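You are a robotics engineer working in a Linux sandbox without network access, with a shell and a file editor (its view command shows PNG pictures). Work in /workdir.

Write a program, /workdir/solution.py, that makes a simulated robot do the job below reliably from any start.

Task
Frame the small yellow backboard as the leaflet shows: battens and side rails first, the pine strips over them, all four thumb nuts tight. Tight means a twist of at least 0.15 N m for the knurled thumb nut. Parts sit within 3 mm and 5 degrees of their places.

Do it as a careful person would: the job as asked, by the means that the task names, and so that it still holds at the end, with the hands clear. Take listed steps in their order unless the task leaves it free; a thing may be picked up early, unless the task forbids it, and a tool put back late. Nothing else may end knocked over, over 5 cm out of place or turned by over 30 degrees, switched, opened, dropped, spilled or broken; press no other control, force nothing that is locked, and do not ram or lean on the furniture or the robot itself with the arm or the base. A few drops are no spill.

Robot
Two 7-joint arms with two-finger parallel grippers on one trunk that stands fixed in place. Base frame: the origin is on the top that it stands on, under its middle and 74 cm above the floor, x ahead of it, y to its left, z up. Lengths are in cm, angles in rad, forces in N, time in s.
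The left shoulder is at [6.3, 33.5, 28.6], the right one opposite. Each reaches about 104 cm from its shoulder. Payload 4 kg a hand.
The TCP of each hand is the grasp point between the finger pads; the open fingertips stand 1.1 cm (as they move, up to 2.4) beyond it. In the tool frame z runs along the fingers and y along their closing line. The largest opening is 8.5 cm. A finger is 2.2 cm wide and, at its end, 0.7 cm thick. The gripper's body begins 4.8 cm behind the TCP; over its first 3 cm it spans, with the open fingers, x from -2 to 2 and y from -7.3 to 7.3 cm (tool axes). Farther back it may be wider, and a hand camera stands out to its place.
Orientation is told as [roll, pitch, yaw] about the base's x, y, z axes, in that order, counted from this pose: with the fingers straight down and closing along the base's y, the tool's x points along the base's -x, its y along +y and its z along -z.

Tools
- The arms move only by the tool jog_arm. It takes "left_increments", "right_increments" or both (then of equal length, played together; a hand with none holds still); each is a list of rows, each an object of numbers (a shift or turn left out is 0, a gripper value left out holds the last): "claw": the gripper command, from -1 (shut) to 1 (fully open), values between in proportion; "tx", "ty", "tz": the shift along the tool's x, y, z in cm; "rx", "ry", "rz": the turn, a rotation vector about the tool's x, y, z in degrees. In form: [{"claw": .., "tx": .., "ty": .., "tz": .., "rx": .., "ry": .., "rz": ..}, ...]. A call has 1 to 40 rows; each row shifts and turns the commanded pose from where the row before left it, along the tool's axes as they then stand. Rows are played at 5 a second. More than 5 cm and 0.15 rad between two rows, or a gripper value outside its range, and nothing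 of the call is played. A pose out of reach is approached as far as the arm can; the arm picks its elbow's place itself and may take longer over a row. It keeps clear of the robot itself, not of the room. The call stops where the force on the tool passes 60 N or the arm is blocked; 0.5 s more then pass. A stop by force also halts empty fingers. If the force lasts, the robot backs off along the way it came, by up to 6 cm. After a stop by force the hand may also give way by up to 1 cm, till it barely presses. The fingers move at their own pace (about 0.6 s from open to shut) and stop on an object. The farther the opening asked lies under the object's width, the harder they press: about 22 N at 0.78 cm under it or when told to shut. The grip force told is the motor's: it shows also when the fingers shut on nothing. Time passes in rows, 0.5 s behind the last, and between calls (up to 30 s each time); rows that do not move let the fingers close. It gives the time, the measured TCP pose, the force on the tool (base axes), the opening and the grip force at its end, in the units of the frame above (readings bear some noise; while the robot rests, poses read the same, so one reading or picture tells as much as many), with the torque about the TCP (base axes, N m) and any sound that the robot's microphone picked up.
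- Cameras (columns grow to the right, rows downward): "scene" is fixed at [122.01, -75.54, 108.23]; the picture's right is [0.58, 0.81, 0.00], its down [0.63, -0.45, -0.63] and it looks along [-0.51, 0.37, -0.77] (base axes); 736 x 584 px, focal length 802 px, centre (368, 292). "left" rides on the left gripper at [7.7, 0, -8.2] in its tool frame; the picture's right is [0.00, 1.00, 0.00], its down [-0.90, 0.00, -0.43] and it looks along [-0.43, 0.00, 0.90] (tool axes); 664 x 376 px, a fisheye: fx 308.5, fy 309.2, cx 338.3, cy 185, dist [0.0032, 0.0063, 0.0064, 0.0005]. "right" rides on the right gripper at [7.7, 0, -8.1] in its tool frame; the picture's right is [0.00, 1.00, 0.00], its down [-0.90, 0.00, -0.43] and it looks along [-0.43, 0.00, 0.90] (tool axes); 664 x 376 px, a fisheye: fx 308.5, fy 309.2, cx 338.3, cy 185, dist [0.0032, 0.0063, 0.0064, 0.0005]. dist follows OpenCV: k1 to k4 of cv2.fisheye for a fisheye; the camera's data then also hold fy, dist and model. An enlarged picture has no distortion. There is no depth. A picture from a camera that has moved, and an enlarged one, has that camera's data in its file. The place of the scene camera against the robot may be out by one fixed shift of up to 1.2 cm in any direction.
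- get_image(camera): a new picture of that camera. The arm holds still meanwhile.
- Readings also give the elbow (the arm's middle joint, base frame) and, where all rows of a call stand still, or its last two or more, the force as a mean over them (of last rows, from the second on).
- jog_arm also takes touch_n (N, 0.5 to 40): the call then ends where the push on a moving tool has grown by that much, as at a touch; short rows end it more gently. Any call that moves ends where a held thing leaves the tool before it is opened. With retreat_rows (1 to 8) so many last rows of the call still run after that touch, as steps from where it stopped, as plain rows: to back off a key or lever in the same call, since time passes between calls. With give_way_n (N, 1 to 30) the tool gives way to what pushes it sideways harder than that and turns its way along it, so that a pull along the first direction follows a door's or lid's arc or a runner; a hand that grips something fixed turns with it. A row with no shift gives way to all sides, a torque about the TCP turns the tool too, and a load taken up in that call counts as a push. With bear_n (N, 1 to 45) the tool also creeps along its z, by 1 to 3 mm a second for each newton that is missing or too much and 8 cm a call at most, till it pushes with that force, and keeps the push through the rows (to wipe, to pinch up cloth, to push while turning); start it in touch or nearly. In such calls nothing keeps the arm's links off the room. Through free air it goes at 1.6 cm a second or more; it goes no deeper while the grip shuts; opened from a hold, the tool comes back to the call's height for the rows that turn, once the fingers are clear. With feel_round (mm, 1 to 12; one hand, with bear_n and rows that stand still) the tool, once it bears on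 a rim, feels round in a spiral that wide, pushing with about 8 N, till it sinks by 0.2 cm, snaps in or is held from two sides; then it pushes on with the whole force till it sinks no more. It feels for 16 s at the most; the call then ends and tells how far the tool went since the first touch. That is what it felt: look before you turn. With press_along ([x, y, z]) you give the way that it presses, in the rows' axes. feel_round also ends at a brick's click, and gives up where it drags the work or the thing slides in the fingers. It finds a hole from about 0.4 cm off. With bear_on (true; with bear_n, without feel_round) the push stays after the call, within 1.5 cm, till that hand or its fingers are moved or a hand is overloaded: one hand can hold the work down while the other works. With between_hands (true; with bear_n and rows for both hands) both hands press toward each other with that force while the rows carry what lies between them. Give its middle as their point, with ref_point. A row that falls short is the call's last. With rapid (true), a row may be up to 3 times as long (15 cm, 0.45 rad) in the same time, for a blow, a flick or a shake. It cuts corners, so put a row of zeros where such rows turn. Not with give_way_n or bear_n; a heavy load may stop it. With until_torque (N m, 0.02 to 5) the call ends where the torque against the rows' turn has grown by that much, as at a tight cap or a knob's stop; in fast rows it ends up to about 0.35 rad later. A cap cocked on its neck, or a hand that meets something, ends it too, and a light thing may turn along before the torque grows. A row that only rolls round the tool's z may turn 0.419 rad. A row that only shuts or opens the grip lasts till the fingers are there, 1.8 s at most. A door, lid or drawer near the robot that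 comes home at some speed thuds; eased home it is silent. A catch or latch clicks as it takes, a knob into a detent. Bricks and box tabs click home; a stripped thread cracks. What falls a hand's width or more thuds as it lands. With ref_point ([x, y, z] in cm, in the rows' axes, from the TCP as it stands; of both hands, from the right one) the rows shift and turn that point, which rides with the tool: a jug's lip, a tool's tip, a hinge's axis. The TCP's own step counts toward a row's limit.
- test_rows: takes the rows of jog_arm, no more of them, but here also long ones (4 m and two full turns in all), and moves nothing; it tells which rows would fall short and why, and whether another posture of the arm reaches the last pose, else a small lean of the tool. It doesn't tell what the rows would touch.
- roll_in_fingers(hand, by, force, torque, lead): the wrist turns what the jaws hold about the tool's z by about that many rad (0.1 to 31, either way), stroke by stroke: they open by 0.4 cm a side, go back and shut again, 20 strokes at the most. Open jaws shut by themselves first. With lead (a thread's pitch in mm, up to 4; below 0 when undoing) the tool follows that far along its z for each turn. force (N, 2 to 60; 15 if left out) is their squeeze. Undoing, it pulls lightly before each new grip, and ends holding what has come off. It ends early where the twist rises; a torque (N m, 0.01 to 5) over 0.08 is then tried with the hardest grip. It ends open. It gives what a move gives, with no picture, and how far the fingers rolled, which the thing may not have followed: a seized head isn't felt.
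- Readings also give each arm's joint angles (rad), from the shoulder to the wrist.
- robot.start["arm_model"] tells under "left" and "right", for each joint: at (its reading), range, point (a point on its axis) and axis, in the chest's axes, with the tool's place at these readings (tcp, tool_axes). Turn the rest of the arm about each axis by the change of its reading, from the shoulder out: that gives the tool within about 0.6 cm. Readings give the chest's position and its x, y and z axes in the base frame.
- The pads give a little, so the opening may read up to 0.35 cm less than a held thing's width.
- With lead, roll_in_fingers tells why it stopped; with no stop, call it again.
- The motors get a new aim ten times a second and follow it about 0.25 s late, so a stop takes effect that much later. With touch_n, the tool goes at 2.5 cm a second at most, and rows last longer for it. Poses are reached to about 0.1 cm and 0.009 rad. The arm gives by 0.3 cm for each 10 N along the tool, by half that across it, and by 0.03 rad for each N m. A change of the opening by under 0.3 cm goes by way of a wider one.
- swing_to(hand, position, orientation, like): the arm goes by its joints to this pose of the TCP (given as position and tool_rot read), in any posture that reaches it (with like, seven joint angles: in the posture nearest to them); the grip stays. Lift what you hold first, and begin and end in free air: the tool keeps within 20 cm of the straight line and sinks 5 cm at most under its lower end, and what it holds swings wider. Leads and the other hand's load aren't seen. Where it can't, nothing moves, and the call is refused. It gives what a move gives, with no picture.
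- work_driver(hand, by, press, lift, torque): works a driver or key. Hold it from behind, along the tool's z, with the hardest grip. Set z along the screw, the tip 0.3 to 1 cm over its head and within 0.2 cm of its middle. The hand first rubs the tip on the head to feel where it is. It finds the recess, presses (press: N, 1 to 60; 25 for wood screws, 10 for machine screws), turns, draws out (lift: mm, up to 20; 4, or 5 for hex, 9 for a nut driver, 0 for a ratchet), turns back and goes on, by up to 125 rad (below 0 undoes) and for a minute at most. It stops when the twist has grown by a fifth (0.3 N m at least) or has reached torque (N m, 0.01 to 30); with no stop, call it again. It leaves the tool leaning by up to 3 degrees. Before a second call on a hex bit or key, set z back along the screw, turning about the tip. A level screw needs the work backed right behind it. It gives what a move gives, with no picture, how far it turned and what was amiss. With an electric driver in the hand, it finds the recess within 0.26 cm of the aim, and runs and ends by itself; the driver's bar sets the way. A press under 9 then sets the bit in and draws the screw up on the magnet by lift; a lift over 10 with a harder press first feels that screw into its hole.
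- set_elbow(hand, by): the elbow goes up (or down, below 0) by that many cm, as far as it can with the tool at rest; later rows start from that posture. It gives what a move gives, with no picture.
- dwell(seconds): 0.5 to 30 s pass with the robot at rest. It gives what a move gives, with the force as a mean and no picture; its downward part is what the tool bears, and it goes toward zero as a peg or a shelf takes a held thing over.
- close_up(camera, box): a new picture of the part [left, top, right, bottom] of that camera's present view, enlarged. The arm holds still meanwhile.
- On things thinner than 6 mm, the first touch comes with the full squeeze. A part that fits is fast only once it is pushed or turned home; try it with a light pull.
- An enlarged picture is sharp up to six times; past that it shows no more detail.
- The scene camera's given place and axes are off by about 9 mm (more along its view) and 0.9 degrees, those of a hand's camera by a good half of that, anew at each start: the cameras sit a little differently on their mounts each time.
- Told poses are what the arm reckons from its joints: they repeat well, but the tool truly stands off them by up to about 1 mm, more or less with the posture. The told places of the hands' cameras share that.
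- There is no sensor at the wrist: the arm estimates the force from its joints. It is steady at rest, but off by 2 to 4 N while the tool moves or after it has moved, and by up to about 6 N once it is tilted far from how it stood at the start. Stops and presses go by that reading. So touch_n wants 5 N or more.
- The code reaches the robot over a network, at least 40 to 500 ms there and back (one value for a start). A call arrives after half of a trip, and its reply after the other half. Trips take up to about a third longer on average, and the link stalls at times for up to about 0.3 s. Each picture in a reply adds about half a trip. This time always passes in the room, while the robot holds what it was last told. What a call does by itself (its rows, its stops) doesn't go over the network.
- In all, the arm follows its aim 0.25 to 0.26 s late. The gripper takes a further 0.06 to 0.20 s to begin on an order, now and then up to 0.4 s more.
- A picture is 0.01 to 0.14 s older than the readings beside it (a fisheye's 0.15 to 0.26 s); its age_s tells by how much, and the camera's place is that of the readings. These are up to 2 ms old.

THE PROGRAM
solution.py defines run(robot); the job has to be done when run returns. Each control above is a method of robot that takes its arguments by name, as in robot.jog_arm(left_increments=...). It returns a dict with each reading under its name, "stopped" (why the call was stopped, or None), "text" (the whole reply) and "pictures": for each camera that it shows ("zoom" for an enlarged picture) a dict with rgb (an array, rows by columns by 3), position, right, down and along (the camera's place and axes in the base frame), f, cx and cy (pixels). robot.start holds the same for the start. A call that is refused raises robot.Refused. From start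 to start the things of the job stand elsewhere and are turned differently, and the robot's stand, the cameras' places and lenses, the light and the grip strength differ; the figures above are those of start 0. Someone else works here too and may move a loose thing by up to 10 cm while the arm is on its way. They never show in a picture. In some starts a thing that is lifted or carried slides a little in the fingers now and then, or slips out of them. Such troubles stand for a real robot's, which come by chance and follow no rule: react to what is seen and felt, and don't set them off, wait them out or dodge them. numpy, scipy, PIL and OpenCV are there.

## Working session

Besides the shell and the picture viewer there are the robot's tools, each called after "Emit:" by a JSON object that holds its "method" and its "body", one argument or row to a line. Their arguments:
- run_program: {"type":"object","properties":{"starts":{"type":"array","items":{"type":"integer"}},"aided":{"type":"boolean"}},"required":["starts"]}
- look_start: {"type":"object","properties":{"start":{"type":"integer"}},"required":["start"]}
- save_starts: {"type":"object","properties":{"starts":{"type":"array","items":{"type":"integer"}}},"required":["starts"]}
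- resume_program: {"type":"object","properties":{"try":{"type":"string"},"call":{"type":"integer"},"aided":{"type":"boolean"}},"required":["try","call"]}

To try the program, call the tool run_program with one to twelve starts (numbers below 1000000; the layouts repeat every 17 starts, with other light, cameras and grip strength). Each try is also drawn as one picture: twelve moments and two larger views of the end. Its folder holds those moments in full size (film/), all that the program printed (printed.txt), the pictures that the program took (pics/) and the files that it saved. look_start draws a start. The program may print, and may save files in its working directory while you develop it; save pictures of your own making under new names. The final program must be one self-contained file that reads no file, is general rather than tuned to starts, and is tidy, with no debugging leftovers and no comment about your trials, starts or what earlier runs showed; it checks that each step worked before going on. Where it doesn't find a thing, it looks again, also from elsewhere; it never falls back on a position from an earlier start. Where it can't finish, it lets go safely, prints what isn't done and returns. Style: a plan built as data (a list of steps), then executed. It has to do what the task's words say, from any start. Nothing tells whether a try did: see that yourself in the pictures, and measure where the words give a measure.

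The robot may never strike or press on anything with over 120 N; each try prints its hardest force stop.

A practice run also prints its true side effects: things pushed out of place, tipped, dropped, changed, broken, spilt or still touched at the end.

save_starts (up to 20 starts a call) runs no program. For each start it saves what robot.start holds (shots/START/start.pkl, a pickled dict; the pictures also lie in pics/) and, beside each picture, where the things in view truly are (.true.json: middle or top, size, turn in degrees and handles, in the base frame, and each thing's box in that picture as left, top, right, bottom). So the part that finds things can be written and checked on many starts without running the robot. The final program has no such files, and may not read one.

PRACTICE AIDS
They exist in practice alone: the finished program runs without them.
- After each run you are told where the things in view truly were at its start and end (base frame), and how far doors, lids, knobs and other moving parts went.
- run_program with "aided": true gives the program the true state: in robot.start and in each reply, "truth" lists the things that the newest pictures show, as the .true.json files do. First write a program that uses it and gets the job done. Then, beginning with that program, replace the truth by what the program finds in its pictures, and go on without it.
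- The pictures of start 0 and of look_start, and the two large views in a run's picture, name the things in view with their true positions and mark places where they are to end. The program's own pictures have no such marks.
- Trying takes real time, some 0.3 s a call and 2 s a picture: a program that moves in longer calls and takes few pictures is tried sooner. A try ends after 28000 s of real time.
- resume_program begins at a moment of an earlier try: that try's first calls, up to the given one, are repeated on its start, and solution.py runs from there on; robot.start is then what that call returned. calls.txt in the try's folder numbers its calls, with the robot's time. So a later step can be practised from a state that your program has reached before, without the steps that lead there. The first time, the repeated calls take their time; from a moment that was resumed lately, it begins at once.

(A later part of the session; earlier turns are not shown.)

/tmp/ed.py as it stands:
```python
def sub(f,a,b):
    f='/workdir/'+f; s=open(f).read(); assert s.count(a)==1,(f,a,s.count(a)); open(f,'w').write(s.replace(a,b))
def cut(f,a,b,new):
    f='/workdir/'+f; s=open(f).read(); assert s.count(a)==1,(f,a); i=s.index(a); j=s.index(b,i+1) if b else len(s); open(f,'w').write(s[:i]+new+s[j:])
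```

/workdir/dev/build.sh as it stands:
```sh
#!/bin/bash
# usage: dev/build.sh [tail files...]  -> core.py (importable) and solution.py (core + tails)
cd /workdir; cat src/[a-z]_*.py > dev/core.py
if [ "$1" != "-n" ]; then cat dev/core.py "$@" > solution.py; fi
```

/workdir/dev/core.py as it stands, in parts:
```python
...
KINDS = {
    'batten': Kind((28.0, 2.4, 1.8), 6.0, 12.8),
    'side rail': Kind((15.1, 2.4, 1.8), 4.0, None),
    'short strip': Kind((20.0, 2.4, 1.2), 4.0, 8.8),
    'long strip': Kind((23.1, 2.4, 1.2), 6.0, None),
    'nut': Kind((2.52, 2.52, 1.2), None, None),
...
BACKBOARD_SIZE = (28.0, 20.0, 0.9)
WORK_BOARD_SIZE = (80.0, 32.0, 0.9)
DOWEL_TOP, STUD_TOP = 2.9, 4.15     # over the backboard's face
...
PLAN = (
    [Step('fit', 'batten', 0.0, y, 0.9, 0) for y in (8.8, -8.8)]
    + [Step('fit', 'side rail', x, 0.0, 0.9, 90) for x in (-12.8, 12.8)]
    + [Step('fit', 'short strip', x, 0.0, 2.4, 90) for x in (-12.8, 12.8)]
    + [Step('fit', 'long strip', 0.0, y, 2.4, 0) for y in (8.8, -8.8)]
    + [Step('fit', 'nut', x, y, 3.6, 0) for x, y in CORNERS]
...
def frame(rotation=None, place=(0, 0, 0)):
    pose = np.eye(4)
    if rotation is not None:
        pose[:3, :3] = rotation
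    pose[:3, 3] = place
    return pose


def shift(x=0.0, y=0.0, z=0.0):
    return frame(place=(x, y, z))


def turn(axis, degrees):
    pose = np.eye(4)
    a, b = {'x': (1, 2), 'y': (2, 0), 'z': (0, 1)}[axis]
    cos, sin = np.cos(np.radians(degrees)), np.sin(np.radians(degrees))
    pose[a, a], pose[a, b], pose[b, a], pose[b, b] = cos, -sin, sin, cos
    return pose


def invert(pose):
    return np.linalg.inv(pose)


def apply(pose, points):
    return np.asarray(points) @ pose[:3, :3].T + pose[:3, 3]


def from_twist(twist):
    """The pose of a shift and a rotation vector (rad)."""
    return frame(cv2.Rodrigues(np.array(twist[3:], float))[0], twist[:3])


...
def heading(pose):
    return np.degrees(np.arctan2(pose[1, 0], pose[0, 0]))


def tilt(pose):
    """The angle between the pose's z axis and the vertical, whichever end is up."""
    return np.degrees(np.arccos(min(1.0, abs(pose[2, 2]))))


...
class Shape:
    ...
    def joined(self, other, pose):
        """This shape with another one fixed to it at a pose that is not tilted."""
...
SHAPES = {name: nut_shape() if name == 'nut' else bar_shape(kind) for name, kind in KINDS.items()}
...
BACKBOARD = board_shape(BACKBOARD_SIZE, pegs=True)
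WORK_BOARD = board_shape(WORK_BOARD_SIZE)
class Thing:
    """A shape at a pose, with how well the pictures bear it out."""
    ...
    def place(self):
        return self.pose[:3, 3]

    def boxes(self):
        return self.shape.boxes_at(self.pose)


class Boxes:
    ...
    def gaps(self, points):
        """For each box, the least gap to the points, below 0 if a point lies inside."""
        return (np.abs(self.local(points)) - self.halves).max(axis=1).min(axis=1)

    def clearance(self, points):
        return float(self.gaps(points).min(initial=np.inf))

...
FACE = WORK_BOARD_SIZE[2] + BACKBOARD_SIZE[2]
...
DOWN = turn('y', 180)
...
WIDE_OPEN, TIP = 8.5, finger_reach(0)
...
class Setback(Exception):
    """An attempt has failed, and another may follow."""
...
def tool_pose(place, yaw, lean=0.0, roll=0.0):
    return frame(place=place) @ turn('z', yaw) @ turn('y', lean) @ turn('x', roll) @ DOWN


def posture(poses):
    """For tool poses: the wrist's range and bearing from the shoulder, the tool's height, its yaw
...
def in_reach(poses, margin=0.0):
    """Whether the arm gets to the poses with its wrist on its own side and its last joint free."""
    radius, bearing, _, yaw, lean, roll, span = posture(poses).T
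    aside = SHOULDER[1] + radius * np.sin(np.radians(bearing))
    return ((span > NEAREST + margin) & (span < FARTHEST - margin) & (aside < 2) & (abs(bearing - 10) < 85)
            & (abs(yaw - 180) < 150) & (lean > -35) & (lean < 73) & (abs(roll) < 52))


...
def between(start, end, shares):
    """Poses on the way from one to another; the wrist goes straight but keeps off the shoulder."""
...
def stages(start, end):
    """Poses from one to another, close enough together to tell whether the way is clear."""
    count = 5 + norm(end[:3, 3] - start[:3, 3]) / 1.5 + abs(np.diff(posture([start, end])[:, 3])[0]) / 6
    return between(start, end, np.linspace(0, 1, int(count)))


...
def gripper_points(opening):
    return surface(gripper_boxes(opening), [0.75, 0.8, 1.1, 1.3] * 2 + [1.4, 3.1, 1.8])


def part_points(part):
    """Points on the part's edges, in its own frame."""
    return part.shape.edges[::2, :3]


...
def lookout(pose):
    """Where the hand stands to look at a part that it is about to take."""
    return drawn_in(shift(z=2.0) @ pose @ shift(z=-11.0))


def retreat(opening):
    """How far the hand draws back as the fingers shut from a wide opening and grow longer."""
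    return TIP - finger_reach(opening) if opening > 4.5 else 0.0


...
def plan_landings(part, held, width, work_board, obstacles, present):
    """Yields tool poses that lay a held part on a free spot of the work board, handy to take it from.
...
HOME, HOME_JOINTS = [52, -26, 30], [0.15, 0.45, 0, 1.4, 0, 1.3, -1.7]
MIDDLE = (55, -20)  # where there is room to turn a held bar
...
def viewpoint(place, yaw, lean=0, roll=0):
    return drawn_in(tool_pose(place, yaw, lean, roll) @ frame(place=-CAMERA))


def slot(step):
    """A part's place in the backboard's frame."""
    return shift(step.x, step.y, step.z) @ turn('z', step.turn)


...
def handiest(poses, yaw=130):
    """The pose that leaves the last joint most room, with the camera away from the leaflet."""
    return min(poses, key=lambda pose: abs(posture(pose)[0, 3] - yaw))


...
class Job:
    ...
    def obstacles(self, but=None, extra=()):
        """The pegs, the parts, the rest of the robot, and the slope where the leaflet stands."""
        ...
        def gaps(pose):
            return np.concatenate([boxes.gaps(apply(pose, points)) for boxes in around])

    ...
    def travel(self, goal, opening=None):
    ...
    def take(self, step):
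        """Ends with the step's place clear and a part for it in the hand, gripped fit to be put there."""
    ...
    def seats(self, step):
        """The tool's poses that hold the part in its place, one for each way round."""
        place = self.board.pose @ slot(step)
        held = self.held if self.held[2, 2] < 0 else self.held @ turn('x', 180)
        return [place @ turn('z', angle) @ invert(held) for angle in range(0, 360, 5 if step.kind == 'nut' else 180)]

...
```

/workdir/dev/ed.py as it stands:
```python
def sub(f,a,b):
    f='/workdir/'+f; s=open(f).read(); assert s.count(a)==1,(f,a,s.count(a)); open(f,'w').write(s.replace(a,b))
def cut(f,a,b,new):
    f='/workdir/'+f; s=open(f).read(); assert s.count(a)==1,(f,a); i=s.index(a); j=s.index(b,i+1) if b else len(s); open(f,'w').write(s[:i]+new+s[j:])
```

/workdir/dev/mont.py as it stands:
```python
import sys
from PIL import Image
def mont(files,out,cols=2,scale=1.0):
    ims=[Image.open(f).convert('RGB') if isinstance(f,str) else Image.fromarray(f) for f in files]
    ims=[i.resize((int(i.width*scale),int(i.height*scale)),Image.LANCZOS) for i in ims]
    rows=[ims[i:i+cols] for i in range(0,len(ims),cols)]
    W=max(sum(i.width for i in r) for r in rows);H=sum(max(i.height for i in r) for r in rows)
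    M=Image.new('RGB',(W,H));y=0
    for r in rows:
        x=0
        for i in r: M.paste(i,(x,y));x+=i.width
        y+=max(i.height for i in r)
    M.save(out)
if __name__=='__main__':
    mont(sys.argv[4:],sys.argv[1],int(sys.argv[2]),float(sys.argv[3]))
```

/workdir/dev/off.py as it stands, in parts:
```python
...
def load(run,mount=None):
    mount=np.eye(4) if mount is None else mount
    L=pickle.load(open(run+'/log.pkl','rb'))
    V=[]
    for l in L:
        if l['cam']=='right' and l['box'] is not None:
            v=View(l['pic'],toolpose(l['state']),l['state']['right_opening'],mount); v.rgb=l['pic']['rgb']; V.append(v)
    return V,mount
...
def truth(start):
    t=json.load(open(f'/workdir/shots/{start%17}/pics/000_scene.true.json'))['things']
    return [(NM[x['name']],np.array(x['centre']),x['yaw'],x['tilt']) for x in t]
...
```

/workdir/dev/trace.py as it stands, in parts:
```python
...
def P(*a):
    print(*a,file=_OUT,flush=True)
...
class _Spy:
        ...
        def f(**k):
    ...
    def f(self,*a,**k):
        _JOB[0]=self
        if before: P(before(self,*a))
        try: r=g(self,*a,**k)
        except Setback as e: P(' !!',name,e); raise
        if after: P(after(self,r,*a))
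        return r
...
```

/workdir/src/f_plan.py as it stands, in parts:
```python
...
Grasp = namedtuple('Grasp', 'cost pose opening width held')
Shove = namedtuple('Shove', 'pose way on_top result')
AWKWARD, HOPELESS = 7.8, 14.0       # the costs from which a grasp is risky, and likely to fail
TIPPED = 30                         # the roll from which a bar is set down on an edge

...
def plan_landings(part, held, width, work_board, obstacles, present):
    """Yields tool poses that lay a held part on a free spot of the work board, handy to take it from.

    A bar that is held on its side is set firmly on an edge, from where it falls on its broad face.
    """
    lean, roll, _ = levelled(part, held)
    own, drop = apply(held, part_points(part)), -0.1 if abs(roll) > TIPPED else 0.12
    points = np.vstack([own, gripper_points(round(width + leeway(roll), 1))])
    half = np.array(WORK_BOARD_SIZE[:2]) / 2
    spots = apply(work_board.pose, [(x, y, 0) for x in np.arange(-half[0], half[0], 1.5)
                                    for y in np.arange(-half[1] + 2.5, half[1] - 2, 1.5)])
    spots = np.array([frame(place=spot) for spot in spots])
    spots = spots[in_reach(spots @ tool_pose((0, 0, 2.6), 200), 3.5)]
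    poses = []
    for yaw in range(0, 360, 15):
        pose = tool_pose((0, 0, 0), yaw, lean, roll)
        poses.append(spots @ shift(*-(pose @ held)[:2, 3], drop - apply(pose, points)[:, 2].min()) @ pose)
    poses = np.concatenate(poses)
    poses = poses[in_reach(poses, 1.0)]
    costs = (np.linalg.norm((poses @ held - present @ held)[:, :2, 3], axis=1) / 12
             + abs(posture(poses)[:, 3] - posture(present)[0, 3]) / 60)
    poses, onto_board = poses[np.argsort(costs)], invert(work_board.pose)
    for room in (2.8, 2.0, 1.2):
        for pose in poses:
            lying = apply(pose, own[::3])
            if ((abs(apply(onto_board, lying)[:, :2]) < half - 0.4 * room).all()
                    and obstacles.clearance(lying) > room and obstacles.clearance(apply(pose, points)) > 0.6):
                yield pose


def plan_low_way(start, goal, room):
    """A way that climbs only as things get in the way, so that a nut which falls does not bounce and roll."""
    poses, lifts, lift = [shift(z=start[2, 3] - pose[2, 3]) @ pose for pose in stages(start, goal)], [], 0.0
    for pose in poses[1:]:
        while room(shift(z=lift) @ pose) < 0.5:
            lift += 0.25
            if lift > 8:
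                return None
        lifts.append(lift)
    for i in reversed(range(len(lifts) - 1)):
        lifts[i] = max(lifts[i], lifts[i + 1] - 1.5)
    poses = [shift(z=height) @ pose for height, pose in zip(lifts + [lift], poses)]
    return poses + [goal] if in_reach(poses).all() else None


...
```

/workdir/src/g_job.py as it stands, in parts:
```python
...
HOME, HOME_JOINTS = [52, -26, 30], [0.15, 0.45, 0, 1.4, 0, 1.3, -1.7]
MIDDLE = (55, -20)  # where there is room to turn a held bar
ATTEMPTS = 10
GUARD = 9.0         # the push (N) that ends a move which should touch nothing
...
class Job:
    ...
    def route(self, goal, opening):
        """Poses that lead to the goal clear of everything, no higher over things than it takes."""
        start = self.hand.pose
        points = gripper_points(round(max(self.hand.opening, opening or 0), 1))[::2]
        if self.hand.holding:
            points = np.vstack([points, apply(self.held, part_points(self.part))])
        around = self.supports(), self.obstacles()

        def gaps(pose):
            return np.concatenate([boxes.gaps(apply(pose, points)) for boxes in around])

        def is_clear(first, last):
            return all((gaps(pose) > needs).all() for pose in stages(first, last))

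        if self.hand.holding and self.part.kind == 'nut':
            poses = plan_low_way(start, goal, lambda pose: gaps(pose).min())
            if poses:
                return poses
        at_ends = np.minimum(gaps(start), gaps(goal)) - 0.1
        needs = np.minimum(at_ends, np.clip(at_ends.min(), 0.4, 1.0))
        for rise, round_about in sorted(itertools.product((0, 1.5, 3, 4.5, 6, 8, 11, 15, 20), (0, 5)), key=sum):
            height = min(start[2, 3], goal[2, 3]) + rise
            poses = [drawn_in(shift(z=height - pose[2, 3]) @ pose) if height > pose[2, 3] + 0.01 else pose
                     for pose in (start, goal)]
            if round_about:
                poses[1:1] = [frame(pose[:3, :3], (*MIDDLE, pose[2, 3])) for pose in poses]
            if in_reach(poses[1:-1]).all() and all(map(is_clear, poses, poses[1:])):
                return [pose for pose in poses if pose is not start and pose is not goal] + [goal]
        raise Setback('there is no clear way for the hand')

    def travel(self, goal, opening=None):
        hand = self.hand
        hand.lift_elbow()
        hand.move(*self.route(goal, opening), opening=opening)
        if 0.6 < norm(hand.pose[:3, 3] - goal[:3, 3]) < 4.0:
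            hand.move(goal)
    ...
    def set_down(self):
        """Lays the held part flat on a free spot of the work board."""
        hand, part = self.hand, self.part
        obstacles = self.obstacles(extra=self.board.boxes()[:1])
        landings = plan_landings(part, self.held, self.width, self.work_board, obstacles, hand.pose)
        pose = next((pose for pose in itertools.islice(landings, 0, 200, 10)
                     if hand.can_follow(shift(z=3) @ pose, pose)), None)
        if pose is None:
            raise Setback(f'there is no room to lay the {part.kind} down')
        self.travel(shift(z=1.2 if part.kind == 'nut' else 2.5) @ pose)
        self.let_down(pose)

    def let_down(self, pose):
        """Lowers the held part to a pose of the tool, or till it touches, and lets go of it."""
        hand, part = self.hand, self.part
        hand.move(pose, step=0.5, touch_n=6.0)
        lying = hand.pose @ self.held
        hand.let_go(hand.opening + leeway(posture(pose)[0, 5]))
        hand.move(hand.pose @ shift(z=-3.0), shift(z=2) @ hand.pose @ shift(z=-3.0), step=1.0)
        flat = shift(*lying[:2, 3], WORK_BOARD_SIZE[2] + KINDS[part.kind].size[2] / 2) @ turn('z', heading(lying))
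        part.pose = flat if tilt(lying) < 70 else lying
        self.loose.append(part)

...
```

View /workdir/runs/031_start336/film.png

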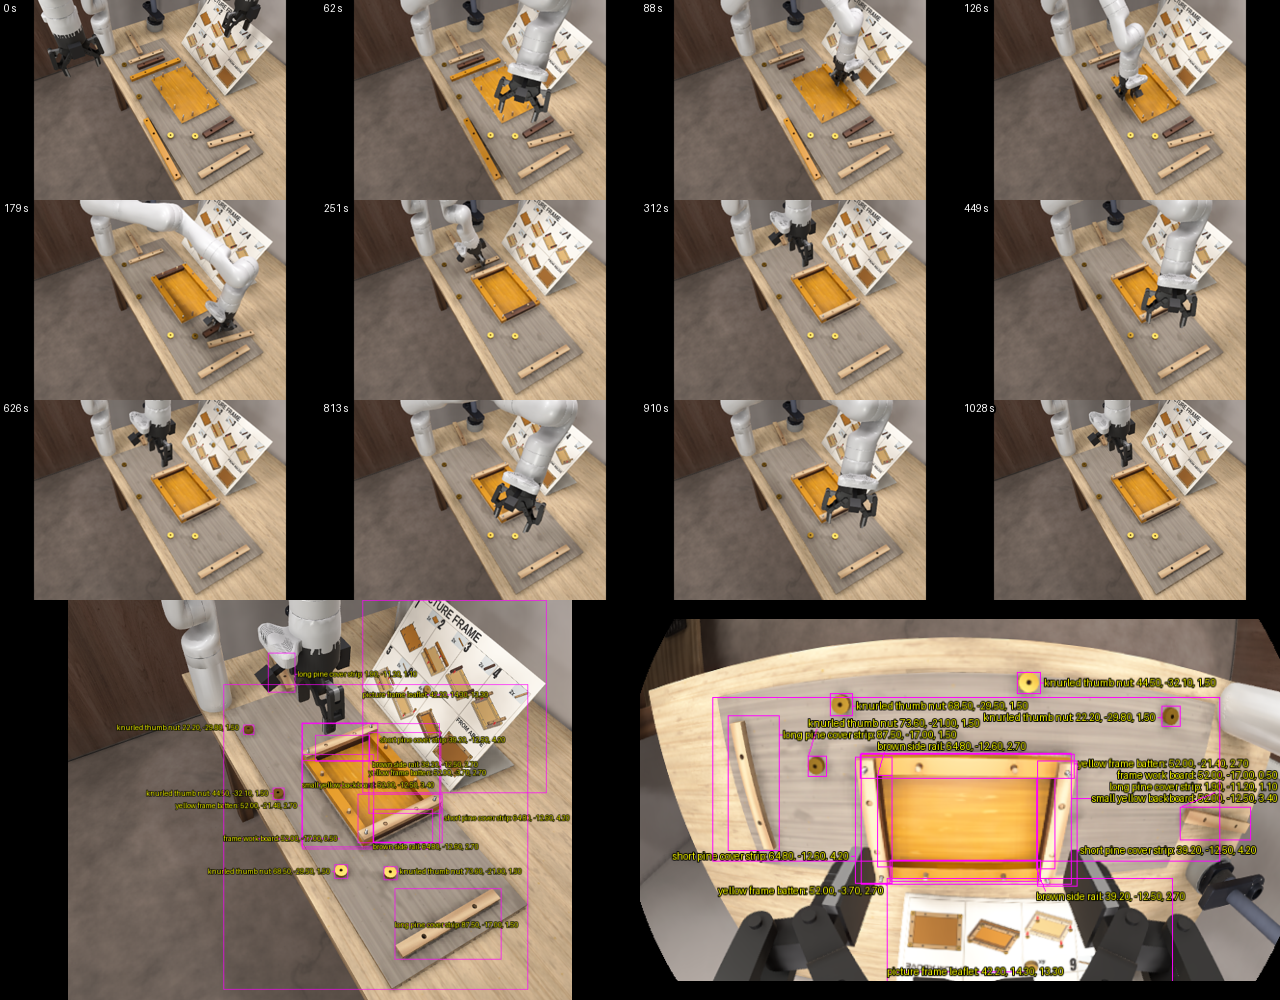

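```bash
cd /workdir && dev/build.sh -n
cat dev/t11.py; cat dev/t7.py; cat dev/off.py | head -60; ls shots/0 shots/0/pics; python3 -c "
import json;d=json.load(open('/workdir/shots/0/pics/000_scene.true.json'));print(json.dumps(d)[:900])"
```

```text
from t9 import *
def case(name,kind,pose,L=5):
    j=job_L(L); j.loose=[q for q in j.loose if q.kind=='nut' and norm(q.place-pose[:3,3])>4]; j.work_board.pose=shift(52.,-17.,0.9)
    p=Thing(kind,SHAPES[kind],pose,1); j.loose.append(p); t0=time.time(); g=next(j.grasps(p),None); o=name+': '+G(p,g)
    for k in range(4):
        v=j.shove_for(p,g)
        if not v: break
        p.pose=v.result; g=next(j.grasps(p),None); q=posture(v.pose)[0]; o+=f' ~{"DRAG" if v.on_top else "hook"}{v.way[:2].round(1)} l{q[4]:.0f} y{q[3]:.0f}>({p.place[0]:.1f},{p.place[1]:.1f} h{heading(p.pose)%180:.0f}) '+G(p,g)
    print(o,'%.0fs'%(time.time()-t0),flush=True)
if __name__=='__main__':
  case('near flat','long strip',shift(10.7,-14.9,.6)@turn('z',90))
  case('near flat96','long strip',shift(9.5,-14.9,.6)@turn('z',96))
  case('far flat','long strip',shift(93.3,-14.9,.6)@turn('z',90))
  case('very far','long strip',shift(106,-16.1,.6)@turn('z',101))
  case('far103','long strip',shift(103,-12,.6)@turn('z',101))
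  case('by backboard','long strip',shift(52,-23.8,1.5))
  case('front edge','long strip',shift(52,-34.3,.6))
  case('nut by backboard','nut',shift(52,-23.8,1.5))
from off import *
import glob
class R: start={}
def job_of(run,k=0):
    f=sorted(glob.glob(f'/workdir/runs/{run}/state*.pkl'),key=lambda f:int(f.split('state')[-1][:-4]))[k]
    d=pickle.load(open(f,'rb')); j=Job(R()); sh=BACKBOARD; j.done=[PLAN[i] for i in d['done']]
    for st in j.done[:12]: sh=sh.joined(SHAPES[st.kind],slot(st))
    j.board=Thing('backboard',sh,d['board'],1); j.work_board=Thing('work board',WORK_BOARD,d['wb'],1)
    j.loose=[Thing(k,SHAPES[k],p,s) for k,p,s in d['loose']]; j.hand.readings={'right_position':[52,-20,25],'right_tool_rot':[0,0,2.6]}; return j
def show(j,p,n=6):
    print(p.kind,p.place.round(1),'h%.0f T%.0f'%(heading(p.pose),tilt(p.pose)))
    for g in itertools.islice(j.grasps(p),n):
        q=posture(g.pose)[0]; sk=(heading(g.pose@g.held)-heading(p.pose)+90)%180-90
        print(f'   c{g.cost:.1f} x{g.held[0,3]:.1f},{g.held[2,3]:.1f} y{(q[3]+q[1])%360:.0f} l{q[4]:.0f} r{q[5]:.0f} d{q[6]:.0f} sk{sk:.0f} o{g.opening} left{levelled(p,g.held)[2]:.0f}')
if __name__=='__main__':
    j=job_of('016_start79',-6); show(j,j.loose[0])
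    j=job_of('016_start79',-5); show(j,j.loose[0])
    j=job_of('016_start70',5)
    for p in j.loose:
        if p.kind=='long strip': show(j,p,8)
    j=job_of('013_start57',5)
    for p in j.loose:
        if p.kind=='long strip': show(j,p,8)
import sys,pickle,json,time,numpy as np,cv2
sys.path.insert(0,'/workdir/dev')
from core import *
import core
from mont import mont
SIGNS = np.array(list(itertools.product((-1, 1), repeat=3)))
DOWN_=np.diag([-1.,1,-1])
def toolpose(s,h='right'): return frame(Rotation.from_euler('xyz',s[h+'_tool_rot']).as_matrix()@DOWN_,s[h+'_position'])
def load(run,mount=None):
    mount=np.eye(4) if mount is None else mount
    L=pickle.load(open(run+'/log.pkl','rb'))
    V=[]
    for l in L:
        if l['cam']=='right' and l['box'] is not None:
            v=View(l['pic'],toolpose(l['state']),l['state']['right_opening'],mount); v.rgb=l['pic']['rgb']; V.append(v)
    return V,mount
NM={'small yellow backboard':'backboard','yellow frame batten':'batten','brown side rail':'side rail','short pine cover strip':'short strip','long pine cover strip':'long strip','knurled thumb nut':'nut','picture frame leaflet':'leaf','frame work board':'work'}
def truth(start):
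    t=json.load(open(f'/workdir/shots/{start%17}/pics/000_scene.true.json'))['things']
    return [(NM[x['name']],np.array(x['centre']),x['yaw'],x['tilt']) for x in t]
def draw(v,things,scale=1,others=(),boxes=False):
    im=cv2.resize(v.rgb,None,fx=scale,fy=scale,interpolation=cv2.INTER_CUBIC)
    for t in things:
        m=v.match(t,0.15,others)
        if m is None: continue
        for p,w in zip(v.pixels(m.seen),m.weights):
            cv2.circle(im,(int((p[0]+.5)*scale),int((p[1]+.5)*scale)),1,(0,0,255) if w>.4 else (255,0,0),-1)
    if boxes:
        for T,h in v.gripper:
            P=v.pixels(apply(invert(v.pose)@T,SIGNS*h))*scale
            for i in range(8):
                for j in (1,2,4):
                    if not i&j and abs(P[[i,i|j]]).max()<5000: cv2.line(im,tuple(P[i].astype(int)),tuple(P[i|j].astype(int)),(0,255,0),1)
    return im
STARTS=[17,19,20,21,22,24,26,28,29,30,31,32]
def loadv(run):
    L=pickle.load(open(f'/workdir/runs/{run}/views.pkl','rb')); V=[]
    class Lazy(list):
        def __getitem__(s,i):
            l=list.__getitem__(s,i)
            pic=dict(l['pic'],rgb=cv2.imdecode(l['pic']['rgb'],1)[...,::-1].copy())
            v=View(pic,l['tool'],l['opening'],l['mount'].copy()); v.rgb=pic['rgb']; v.call=l['call']; v.opening=l['opening']; return v
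    return Lazy(L)
shots/0:
pics
start.pkl

shots/0/pics:
000_left.json
000_left.png
000_left.true.json
000_right.json
000_right.png
000_right.true.json
000_scene.json
000_scene.png
000_scene.true.json
{"time_s": 0.0, "things": [{"name": "small yellow backboard", "centre": [53.8, -12.8, 3.4], "size": [28.0, 20.0, 5.0], "yaw": -3.0, "tilt": 0, "foot_top_z": [0.9, 5.9], "box": [342, 170, 528, 333]}, {"name": "yellow frame batten", "centre": [33.0, -17.0, 1.8], "size": [28.0, 2.4, 1.8], "yaw": 90.0, "tilt": 0, "foot_top_z": [0.9, 2.7], "box": [277, 154, 410, 229]}, {"name": "yellow frame batten", "centre": [71.0, -17.0, 1.8], "size": [28.0, 2.4, 1.8], "yaw": 90.0, "tilt": 0, "foot_top_z": [0.9, 2.7], "box": [404, 280, 548, 376]}, {"name": "brown side rail", "centre": [28.2, -9.1, 1.8], "size": [15.1, 2.4, 1.8], "yaw": 86.0, "tilt": 0, "foot_top_z": [0.9, 2.7], "box": [329, 138, 402, 180]}, {"name": "brown side rail", "centre": [76.5, -17.0, 1.8], "size": [15.1, 2.4, 1.8], "yaw": 90.0, "tilt": 0, "foot_top_z": [0.9, 2.7], "box": [458, 319, 541, 381]}, {"name": "short pine cover strip", "ce
```

```bash
cd /workdir && cat dev/t9.py; python3 - <<'E'
import sys; sys.path.insert(0,'/workdir/dev')
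from off import *
for L in range(17):
    print(L,[(k[:6],c[:2].tolist(),y,t) for k,c,y,t in truth(L) if k in('long strip',)], len(truth(L)))
E
```

```text
from t7 import *
def job_L(n):
    d=pickle.load(open(f'/workdir/runs/tmp/L{n}.pkl','rb')); j=Job(R())
    j.board=Thing('backboard',BACKBOARD,d['board'],1); j.work_board=Thing('work board',WORK_BOARD,d['wb'],1)
    j.loose=[Thing(k,SHAPES[k],p,s) for k,p,s in d['loose']]; j.hand.readings={'right_position':[52,-20,25],'right_tool_rot':[0,0,2.6]}; return j
def G(p,g):
    if g is None: return 'none'
    q=posture(g.pose)[0]; sk=(heading(g.pose@g.held)-heading(p.pose)+90)%180-90; off=apply(invert(g.held),(0,0,TIP-.5))[0]
    return f'c{g.cost:.1f} off{off:.0f} y{(q[3]+q[1])%360:.0f} l{q[4]:.0f} r{q[5]:.0f} sk{sk:.0f} o{g.opening}'
if __name__=='__main__':
  for n in [int(a) for a in sys.argv[1:]] or [0,1,2,3,4,5,6,7,9,11,12,13,14,15]:
    j=job_L(n); o=f'L{n}'; t0=time.time()
    for st in PLAN[:12]:
        p=j.choose(st); g=next(j.grasps(p),None)
        if g is None or g.cost>4.5:
            o+=f' | {p.kind[:2]}({p.place[0]:.0f} h{heading(p.pose)%180:.0f} T{tilt(p.pose):.0f}) '+G(p,g)
            for k in range(3):
                v=j.shove_for(p,g)
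                if not v: break
                p.pose=v.result; g=next(j.grasps(p),None); o+=f' ~{"DRAG" if v.on_top else "hook"}{norm(v.way):.1f} l{posture(v.pose)[0,4]:.0f}>({p.place[0]:.0f} h{heading(p.pose)%180:.0f}) '+G(p,g)
        j.loose.remove(p); j.board.shape=j.board.shape.joined(p.shape,slot(st))
    print(o,'%.0fs'%(time.time()-t0),flush=True)
0 [('long s', [17.0, -23.4], -86.0, 0), ('long s', [90.5, -25.4], -71.0, 0)] 15
1 [('long s', [16.5, -17.0], 90.0, 0), ('long s', [87.5, -17.0], 90.0, 0)] 15
2 [('long s', [10.4, -15.2], -89.0, 90), ('long s', [92.4, -14.3], -74.0, 11)] 15
3 [('long s', [15.1, -13.0], 92.0, 0), ('long s', [88.5, -13.1], -79.0, 0)] 15
4 [('long s', [16.5, -17.0], 90.0, 0), ('long s', [97.2, -14.8], 147.0, 3)] 15
5 [('long s', [10.7, -14.9], -84.0, 15), ('long s', [90.8, -11.9], -91.0, 0)] 15
6 [('long s', [14.0, -9.1], -102.0, 0), ('long s', [98.5, -14.4], 100.0, 0)] 15
7 [('long s', [8.8, -13.1], 85.0, 0), ('long s', [92.5, -13.8], 76.0, 12)] 15
8 [('long s', [15.2, -11.7], 102.0, 0), ('long s', [97.8, -22.2], 125.0, 4)] 15
9 [('long s', [11.3, -14.9], -100.0, 14), ('long s', [93.0, -25.2], 51.0, 6)] 15
10 [('long s', [16.5, -17.0], 90.0, 0), ('long s', [91.5, -11.7], 68.0, 0)] 15
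11 [('long s', [16.5, -17.0], 90.0, 0), ('long s', [90.5, -16.1], -89.0, 0)] 15
12 [('long s', [16.5, -17.0], 90.0, 0), ('long s', [90.4, -18.7], 76.0, 0)] 15
13 [('long s', [7.6, -17.7], 175.0, 3), ('long s', [87.5, -17.0], 90.0, 0)] 15
14 [('long s', [18.0, -17.5], 90.0, 0), ('long s', [89.0, -17.7], 90.0, 0)] 15
15 [('long s', [17.1, -22.8], 90.0, 0), ('long s', [87.7, -10.2], 97.0, 0)] 15
16 [('long s', [16.5, -17.0], 90.0, 0), ('long s', [94.1, -23.8], 110.0, 7)] 15
```

```bash
cd /workdir/dev && cat > t24.py <<'E'
# kinematic stress test of the planner with displaced parts: t24.py seed count [kinds]
from off import *
import collections
class R: start={}
class KHand(Hand):
    T=tool_pose(HOME,90); o=8.5; wrist_is_over=False
    pose=property(lambda s:s.T); opening=property(lambda s:s.o)
    def move(s,*poses,step=None,opening=None,**k):
        if opening is not None: s.o=opening
        s.T=poses[-1]; return False
    def jog(s,rows,**k):
        for r in rows: s.T=s.T@from_twist([r.get(a,0) for a in('tx','ty','tz')]+[np.radians(r.get(a,0)) for a in('rx','ry','rz')])
        return False
    def settle(s,*a): pass
    def can_follow(s,*p): return True
    def lift_elbow(s): pass
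    def set_opening(s,o): s.o=o
    def pinch(s,back):
        if back: s.T=s.T@shift(z=-retreat(s.o))
        s.o=s.width
    def look(s,b): return None
class KJob(Job):
    def __init__(s): Job.__init__(s,R()); s.hand=KHand(R()); s.log=[]
    def look_closely(s,part,pose): s.travel(lookout(pose),WIDE_OPEN); return part
    def size_up(s,part):
        part,g=Job.size_up(s,part); s.hand.width=g.width; s.log.append('c%.1f'%g.cost); s.g=g; return part,g
    def measure_held(s,view):
        if s.part.kind!='nut' or 1: s.held=s.g.held@np.eye(4) if retreat(s.g.opening)==0 else s.g.held
        return s.part
    def shove(s,part,sh): s.log.append('drag' if sh.on_top else 'hook'); Job.shove(s,part,sh); part.pose=rest(s,part.kind,*part.place[:2],heading(part.pose))
    def let_down(s,pose):
        Job.let_down(s,pose); p=s.part
        if p.kind!='nut' or tilt(p.pose)<70: p.pose=rest(s,p.kind,*p.place[:2],heading(p.pose))
        s.log.append('down')
def rest(j,kind,x,y,h):
    L,W,H=KINDS[kind].size
    g=np.stack(np.meshgrid(np.linspace(-L/2,L/2,int(L/.25)),np.linspace(-W/2,W/2,13),[-H/2]),-1).reshape(-1,3)
    if kind=='nut': g=g[np.hypot(g[:,0],g[:,1])<.67]
    best=None
    for p in sorted(np.arange(-8,8.1,1),key=abs):
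      for r in sorted(range(-24,25,4),key=abs):
        T=shift(x,y)@turn('z',h)@turn('y',p)@turn('x',r); P=apply(T,g); f=np.zeros(len(P))
        for b,sz in((j.work_board,WORK_BOARD_SIZE),(j.board,BACKBOARD_SIZE)):
            f[(abs(apply(invert(b.pose),P)[:,:2])<np.array(sz[:2])/2).all(1)]=b.place[2]
        z=(f-P[:,2]).max()
        if best is None or z<best[0]-.02: best=(z,shift(z=z)@T)
    return best[1]
_J={}
def layout(L):
    j=KJob(); t=truth(L)
    for k,c,y,_ in t:
        if k=='backboard': j.board=Thing(k,BACKBOARD,shift(*c[:2],FACE)@turn('z',(y+90)%180-90),1)
        if k=='work': j.work_board=Thing(k,WORK_BOARD,shift(*c[:2],.9)@turn('z',y),1)
    if L not in _J: _J[L]=[(k,rest(j,k,*c[:2],y)) for k,c,y,_ in t if k in KINDS]
    j.loose=[Thing(k,SHAPES[k],T,1) for k,T in _J[L]]
    return j
def case(L,i,place=None,rng=None):
    j=layout(L); part=j.loose[i]
    k=next(n for n,st in enumerate(PLAN) if st.kind==part.kind)
    for st in PLAN[:k]:
        j.loose.remove(next(p for p in j.loose if p.kind==st.kind)); j.board.shape=j.board.shape.joined(SHAPES[st.kind],slot(st)); j.done.append(st)
    for _ in range(50):
        if place is None:
            a,d=rng.uniform(0,2*np.pi),rng.uniform(4,10); pl=(part.place[0]+d*np.cos(a),part.place[1]+d*np.sin(a),heading(part.pose)+rng.uniform(-12,12))
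        else: pl=place
        T=rest(j,part.kind,*pl); P=apply(T,part_points(part))
        if place is not None or (j.obstacles(part,j.board.boxes()[:1]).clearance(P+(0,0,.2))>.3 and T[1,3]>-36.3 and j.obstacles(part,j.board.boxes()[:1]).clearance(P*(1,1,0)+(0,0,1.5))>.3): break
    else: return None
    part.pose=T; step=PLAN[k]; j.choose=lambda st:part
    j.hand.T=viewpoint(j.board.place+(0,0,33)+9*tool_pose((0,0,0),130)[:3,0],130)
    j.case=(L,i,tuple(np.round(pl,1).tolist())); j.name=part.kind; t0=time.time()
    try:
        j.take(step); nut=step.kind=='nut'
        rise=STUD_TOP+1.0-step.z+KINDS[step.kind].size[2]/2
        inward=j.board.pose[:3,:3]@np.array([-step.x,-step.y,0])/np.hypot(step.x,step.y)
        seat=handiest(j.seats(step),160 if nut else 130)
        j.travel(frame(place=(0,0,rise)+(-1.8*seat[:3,0] if nut else 3.6*inward))@seat); j.result='ok'
    except Setback as e:
        import traceback
        j.result=f'FAIL {e} in '+'>'.join(f.name for f in traceback.extract_tb(e.__traceback__)[1:])
    j.time=time.time()-t0
    return j
def show(j): print(j.case,j.name,j.result,' '.join(j.log),'%.0fs'%j.time,flush=True)
if __name__=='__main__':
    rng=np.random.default_rng(int(sys.argv[1])); kinds=sys.argv[3:] or list(KINDS)
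    for n in range(int(sys.argv[2])):
        L=int(rng.integers(17)); j=layout(L); idx=[i for i,p in enumerate(j.loose) if p.kind in kinds]
        j=case(L,int(rng.choice(idx)),rng=rng)
        if j: show(j)
E
python3 - <<'E'
from t24 import *
j=layout(13); print([(i,p.kind,p.place.round(1)) for i,p in enumerate(j.loose) if 'long' in p.kind])
show(case(13,6,(1.78,-11.46,171.1))); show(case(13,6,(7.6,-17.7,175)))
E
(timeout 500 python3 t24.py 1 400 'long strip' > /tmp/s1.txt 2>&1 &) ; timeout 500 python3 t24.py 2 600 > /tmp/s2.txt 2>&1; wc -l /tmp/s1.txt /tmp/s2.txt; grep -h -v " ok " /tmp/s1.txt /tmp/s2.txt | cut -c1-220
```

```text
[(6, 'long strip', array([  7.6, -17.7,   1.3])), (7, 'long strip', array([ 87.5, -17. ,   1.5]))]
(13, 6, (1.8, -11.5, 171.1)) long strip FAIL there is no clear way for the hand in take>set_down>travel>route c4.0 1s
(13, 6, (7.6, -17.7, 175.0)) long strip ok c3.6 down c0.0 0s
  171 /tmp/s1.txt
  338 /tmp/s2.txt
  509 total
(0, 1, (73.1, -20.5, 94.2)) batten FAIL there is no room to lay the batten down in take>set_down c3.6 13s
```

```bash
cd /workdir/dev && cat > e.py <<'E'
from ed import *
sub('src/g_job.py','''        """Poses that lead to the goal clear of everything, no higher over things than it takes."""''','''        """Poses that lead to the goal clear of everything, no higher over things than it takes; or None."""''')
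sub('src/g_job.py','''        raise Setback('there is no clear way for the hand')

    def travel(self, goal, opening=None):
        hand = self.hand
        hand.lift_elbow()
        hand.move(*self.route(goal, opening), opening=opening)
''','''        return None

    def travel(self, goal, opening=None):
        hand = self.hand
        hand.lift_elbow()
        poses = self.route(goal, opening)
        if poses is None:
            raise Setback('there is no clear way for the hand')
        hand.move(*poses, opening=opening)
''')
cut('src/g_job.py','''        pose = next((pose for pose in itertools.islice(landings, 0, 200, 10)''','''    def let_down(self, pose):''','''        over = shift(z=1.2 if part.kind == 'nut' else 2.5)
        for pose in itertools.islice(landings, 0, 400, 10):
            if self.route(over @ pose, None) and hand.can_follow(shift(z=3) @ pose, pose):
                self.travel(over @ pose)
                return self.let_down(pose)
        raise Setback(f'there is no room to lay the {part.kind} down')

''')
E
python3 e.py; ./build.sh -n; python3 - <<'E'
from t24 import *
_r=KJob.route
def route(s,g,o):
    r=_r(s,g,o)
    if s.hand.holding: print('  ',g[:3,3].round(1),posture(g)[0].round(0)[[1,3]],r and [p[:3,3].round(0).tolist() for p in r])
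    return r
KJob.route=route
show(case(13,6,(1.78,-11.46,171.1)))
E
cat /tmp/s1.txt /tmp/s2.txt | python3 -c "
import sys,re,collections
c=collections.Counter()
L=sys.stdin.readlines()
for l in L:
    m=max([float(x) for x in re.findall(r' c([\d.]+)',l)] or [0]); c[(int(m//2*2),'drag' in l,'hook' in l)]+=1
    if m>9: print(l.strip())
print(sorted(c.items()))"
```

```text
   [ 24.7 -11.7   6.2] [  7. 308.] None
   [ 28.8 -15.    6.2] [-10. 295.] None
   [ 26.2 -11.7   6.2] [  7. 308.] None
   [ 28.8 -15.    6.2] [-10. 295.] None
   [24.9 -8.5  6.2] [ 18. 312.] None
   [25.  -9.8  6.2] [ 22. 323.] None
   [ 29.  -14.9   6.2] [ -4. 304.] None
   [ 30.8 -19.3   6.2] [75. 60.] None
(13, 6, (1.8, -11.5, 171.1)) long strip FAIL there is no room to lay the long strip down in take>set_down c4.0 2s
(5, 7, (95.1, -12.1, -83.2)) long strip ok hook c11.9 down c0.0 12s
(6, 7, (97.3, -9.2, 106.5)) long strip ok hook c11.9 down c0.0 28s
(2, 7, (99.4, -10.9, -67.9)) long strip ok hook c9.9 down c0.0 4s
(3, 7, (96.4, -14.7, -81.6)) long strip ok c11.9 down c0.0 7s
(15, 5, (98.6, -8.8, -74.6)) short strip ok hook c10.4 down c0.0 14s
[((0, False, False), 290), ((0, True, False), 2), ((2, False, False), 86), ((2, False, True), 7), ((4, False, False), 50), ((4, False, True), 9), ((6, False, False), 38), ((6, False, True), 7), ((6, True, False), 2), ((6, True, True), 9), ((8, False, False), 1), ((8, False, True), 2), ((8, True, True), 2), ((10, False, False), 1), ((10, False, True), 3)]
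```

```bash
cd /workdir/dev && python3 - <<'E'
from t24 import *
j=case(13,6,(1.78,-11.46,171.1)); h=j.hand
print([(p.kind,p.place.round(1)) for p in j.loose], posture(h.pose).round(0))
ob=j.obstacles(extra=j.board.boxes()[:1])
Ls=list(plan_landings(j.part,j.held,j.width,j.work_board,ob,h.pose)); print(len(Ls))
print(collections.Counter(int(round(heading(p@DOWN)))%360 for p in Ls))
pts=np.vstack([gripper_points(2.4)[::2],apply(j.held,part_points(j.part))])
o=j.obstacles()
for g in (Ls[0],Ls[10]):
  print('goal')
  for T in stages(shift(z=3)@h.pose,shift(z=h.pose[2,3]+3-g[2,3])@g)[::2]:
    gp=o.gaps(apply(T,pts)); i=gp.argmin(); print(T[:3,3].round(1),posture(T)[0].round(0),in_reach(T)[0],'%.2f'%gp[i],invert(np.r_[o.into[i],[[0,0,0,1]]])[:3,3].round(1))
E
```

```text
[('long strip', array([ 87.5, -17. ,   1.5])), ('nut', array([ 22.2, -29.8,   1.5])), ('nut', array([ 44.5, -32.1,   1.5])), ('nut', array([ 68.5, -29.5,   1.5])), ('nut', array([ 73.6, -21. ,   1.5]))] [[ 26.  42.   8. 309.  48.   0.  26.]]
80
Counter({300: 15, 315: 12, 270: 12, 330: 11, 285: 9, 120: 9, 135: 6, 345: 4, 195: 2})
goal
[  2.7 -11.6  10.6] [ 26.  42.  11. 309.  48.   0.  27.] True 2.10 [-0.  0. 20.]
[  4.7 -11.5  10.6] [ 27.  38.  11. 310.  48.   0.  27.] True 2.17 [-0.  0. 20.]
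[  6.8 -11.4  10.6] [ 27.  33.  11. 310.  48.   0.  28.] True 1.14 [-0.  0. 20.]
[  9.1 -11.3  10.6] [ 28.  28.  11. 311.  49.   0.  28.] True 0.01 [-0.  0. 20.]
[ 11.4 -11.2  10.6] [ 29.  24.  11. 311.  49.   0.  29.] True -0.99 [-0.  0. 20.]
[ 13.9 -11.2  10.6] [ 30.  20.  11. 311.  49.   0.  30.] True -0.19 [-0.  0. 20.]
[ 16.4 -11.3  10.6] [ 31.  17.  11. 311.  49.   0.  32.] True 0.76 [-0.  0. 20.]
[ 19.1 -11.4  10.6] [ 33.  13.  11. 310.  50.   0.  33.] True 2.47 [-0.  0. 20.]
[ 21.9 -11.5  10.6] [ 34.  10.  11. 309.  50.   0.  34.] True 4.56 [-0.  0. 20.]
[ 24.7 -11.7  10.6] [ 36.   7.  11. 308.  50.   0.  36.] True 4.98 [ 52.  -21.3   2.7]
goal
[  2.7 -11.6  10.6] [ 26.  42.  11. 309.  48.   0.  27.] True 2.10 [-0.  0. 20.]
[  4.5 -10.9  10.6] [ 26.  38.  11. 307.  48.   0.  27.] True 1.44 [-0.  0. 20.]
[  6.4 -10.4  10.6] [ 26.  33.  11. 306.  48.   0.  27.] True 0.44 [-0.  0. 20.]
[  8.4 -10.2  10.6] [ 26.  28.  11. 305.  49.   0.  27.] True -1.36 [-0.  0. 20.]
[ 10.4 -10.1  10.6] [ 26.  24.  11. 305.  49.   0.  27.] True -2.53 [-0.  0. 20.]
[ 12.5 -10.3  10.6] [ 26.  19.  11. 304.  49.   0.  27.] True -2.00 [-0.  0. 20.]
[ 14.6 -10.7  10.6] [ 26.  14.  11. 303.  49.   0.  27.] True -0.62 [-0.  0. 20.]
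[ 16.7 -11.1  10.6] [ 26.   9.  11. 302.  49.   0.  26.] True 1.97 [-0.  0. 20.]
[ 18.8 -11.7  10.6] [ 26.   4.  11. 301.  49.   0.  26.] True 4.69 [-0.  0. 20.]
[ 21.3 -12.4  10.6] [ 27.   0.  11. 299.  50.   0.  27.] True 5.82 [52.  12.2 11.4]
[ 24.2 -13.3  10.6] [ 28.  -4.  11. 298.  50.   0.  28.] True 5.82 [52.  12.2 11.4]
[ 27.2 -14.4  10.6] [ 29.  -8.  11. 296.  50.   0.  29.] True 6.04 [ 22.2 -29.8   1.7]
```

```bash
cd /workdir/dev && cat > e.py <<'E'
from ed import *
sub('src/g_job.py','''        for rise, round_about in sorted(itertools.product((0, 1.5, 3, 4.5, 6, 8, 11, 15, 20), (0, 5)), key=sum):
''','''        for rise, detour in sorted(itertools.product((0, 1.5, 3, 4.5, 6, 8, 11, 15, 20), DETOURS),
                                   key=lambda way: way[0] + way[1].cost):
''')
sub('src/g_job.py','''            if round_about:
                poses[1:1] = [frame(pose[:3, :3], (*MIDDLE, pose[2, 3])) for pose in poses]
''','''            poses[1:1] = detour.through(*poses)
''')
sub('src/g_job.py','''MIDDLE = (55, -20)  # where there is room to turn a held bar
''','')
sub('src/f_plan.py','''def plan_low_way(start, goal, room):''','''def by_the_middle(*ends):
    """Over the middle of the table, where there is room to turn a held bar."""
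    return [frame(pose[:3, :3], (55, -20, pose[2, 3])) for pose in ends]


def bulging(x, y):
    return lambda *ends: [shift(x, y) @ between(*ends, [0.5])[0]]


DETOURS = [Detour(0, lambda *ends: []), Detour(5, by_the_middle)] \\
    + [Detour(30, bulging(x, y)) for x, y in ((0, -7), (0, 7), (7, 0), (-7, 0))]


def plan_low_way(start, goal, room):''')
sub('src/f_plan.py','''Shove = namedtuple('Shove', 'pose way on_top result')
''','''Shove = namedtuple('Shove', 'pose way on_top result')
Detour = namedtuple('Detour', 'cost through')
''')
sub('src/f_plan.py','for room in (2.8, 2.0, 1.2):','for room in (2.8, 2.0, 1.2, 0.7):')
E
python3 e.py; ./build.sh -n; python3 - <<'E'
from t24 import *
_r=KJob.route
def route(s,g,o):
    r=_r(s,g,o)
    if s.hand.holding: print('  ',g[:3,3].round(1),posture(g)[0].round(0)[[1,3]],r and [p[:3,3].round(0).tolist() for p in r])
    return r
KJob.route=route
show(case(13,6,(1.78,-11.46,171.1)))
show(case(0,1,(73.1, -20.5, 94.2)))
E
cat > t25.py <<'E'
from t24 import *
rng=np.random.default_rng(int(sys.argv[1])); t0=time.time()
while time.time()-t0<float(sys.argv[2]):
    L=int(rng.choice([13,13,13,2,5,7,9,6,8,11,12,3,15,0])); j=layout(L); idx=[i for i,p in enumerate(j.loose) if p.place[0]<23]
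    j=case(L,int(rng.choice(idx)),rng=rng)
    if j: show(j)
E
(python3 t25.py 1 420 > /tmp/s3.txt 2>&1 &) ; python3 t25.py 2 420 > /tmp/s4.txt 2>&1; sleep 15; wc -l /tmp/s3.txt /tmp/s4.txt; grep -h -v " ok " /tmp/s3.txt /tmp/s4.txt | cut -c1-220
```

```text
   [ 24.7 -11.7   6.2] [  7. 308.] [[13.0, -18.0, 7.0], [25.0, -12.0, 6.0]]
   [ 24.7 -11.7   6.2] [  7. 308.] [[13.0, -18.0, 7.0], [25.0, -12.0, 6.0]]
   [52.  -7.3  9.6] [ 29. 151.] [[24.0, -11.0, 11.0], [52.0, -7.0, 11.0], [52.0, -7.0, 10.0]]
(13, 6, (1.8, -11.5, 171.1)) long strip ok c4.0 down c0.0 1s
   [ 75.  -30.5   6.2] [  2. 178.] [[74.0, -26.0, 11.0], [75.0, -30.0, 11.0], [75.0, -30.0, 6.0]]
   [ 75.  -30.5   6.2] [  2. 178.] [[74.0, -26.0, 11.0], [75.0, -30.0, 11.0], [75.0, -30.0, 6.0]]
   [56.1 -7.7  9.6] [ 27. 150.] [[71.0, -30.0, 11.0], [56.0, -8.0, 11.0], [56.0, -8.0, 10.0]]
(0, 1, (73.1, -20.5, 94.2)) batten ok c3.5 down c0.5 2s
  435 /tmp/s3.txt
  500 /tmp/s4.txt
  935 total
(13, 8, (14.0, -35.4, -106.6)) nut FAIL there is no way to take the nut in take>pick>size_up>size_up  0s
(13, 6, (8.7, -11.0, 163.1)) long strip FAIL there is no clear way for the hand in travel c3.0 1s
(12, 8, (11.6, -27.5, 98.7)) nut FAIL there is no way to take the nut in take>pick>size_up>size_up  0s
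(13, 8, (12.9, -27.2, -118.3)) nut FAIL there is no way to take the nut in take>pick>size_up>size_up  0s
(3, 4, (12.1, -17.5, 92.2)) short strip FAIL there is no way to take the short strip in take>pick>size_up>size_up drag drag drag 31s
(13, 6, (-1.1, -15.8, 165.8)) long strip FAIL there is no room to lay the long strip down in take>set_down c4.9 2s
(11, 8, (10.0, -27.4, 174.5)) nut FAIL there is no way to take the nut in take>pick>size_up>size_up  0s
(13, 8, (14.3, -31.7, -99.3)) nut FAIL there is no way to take the nut in take>pick>size_up>size_up  0s
(13, 8, (15.1, -32.0, -108.5)) nut FAIL there is no way to take the nut in take>pick>size_up>size_up  0s
(11, 8, (11.3, -22.7, 188.5)) nut FAIL there is no way to take the nut in take>pick>size_up>size_up  0s
```

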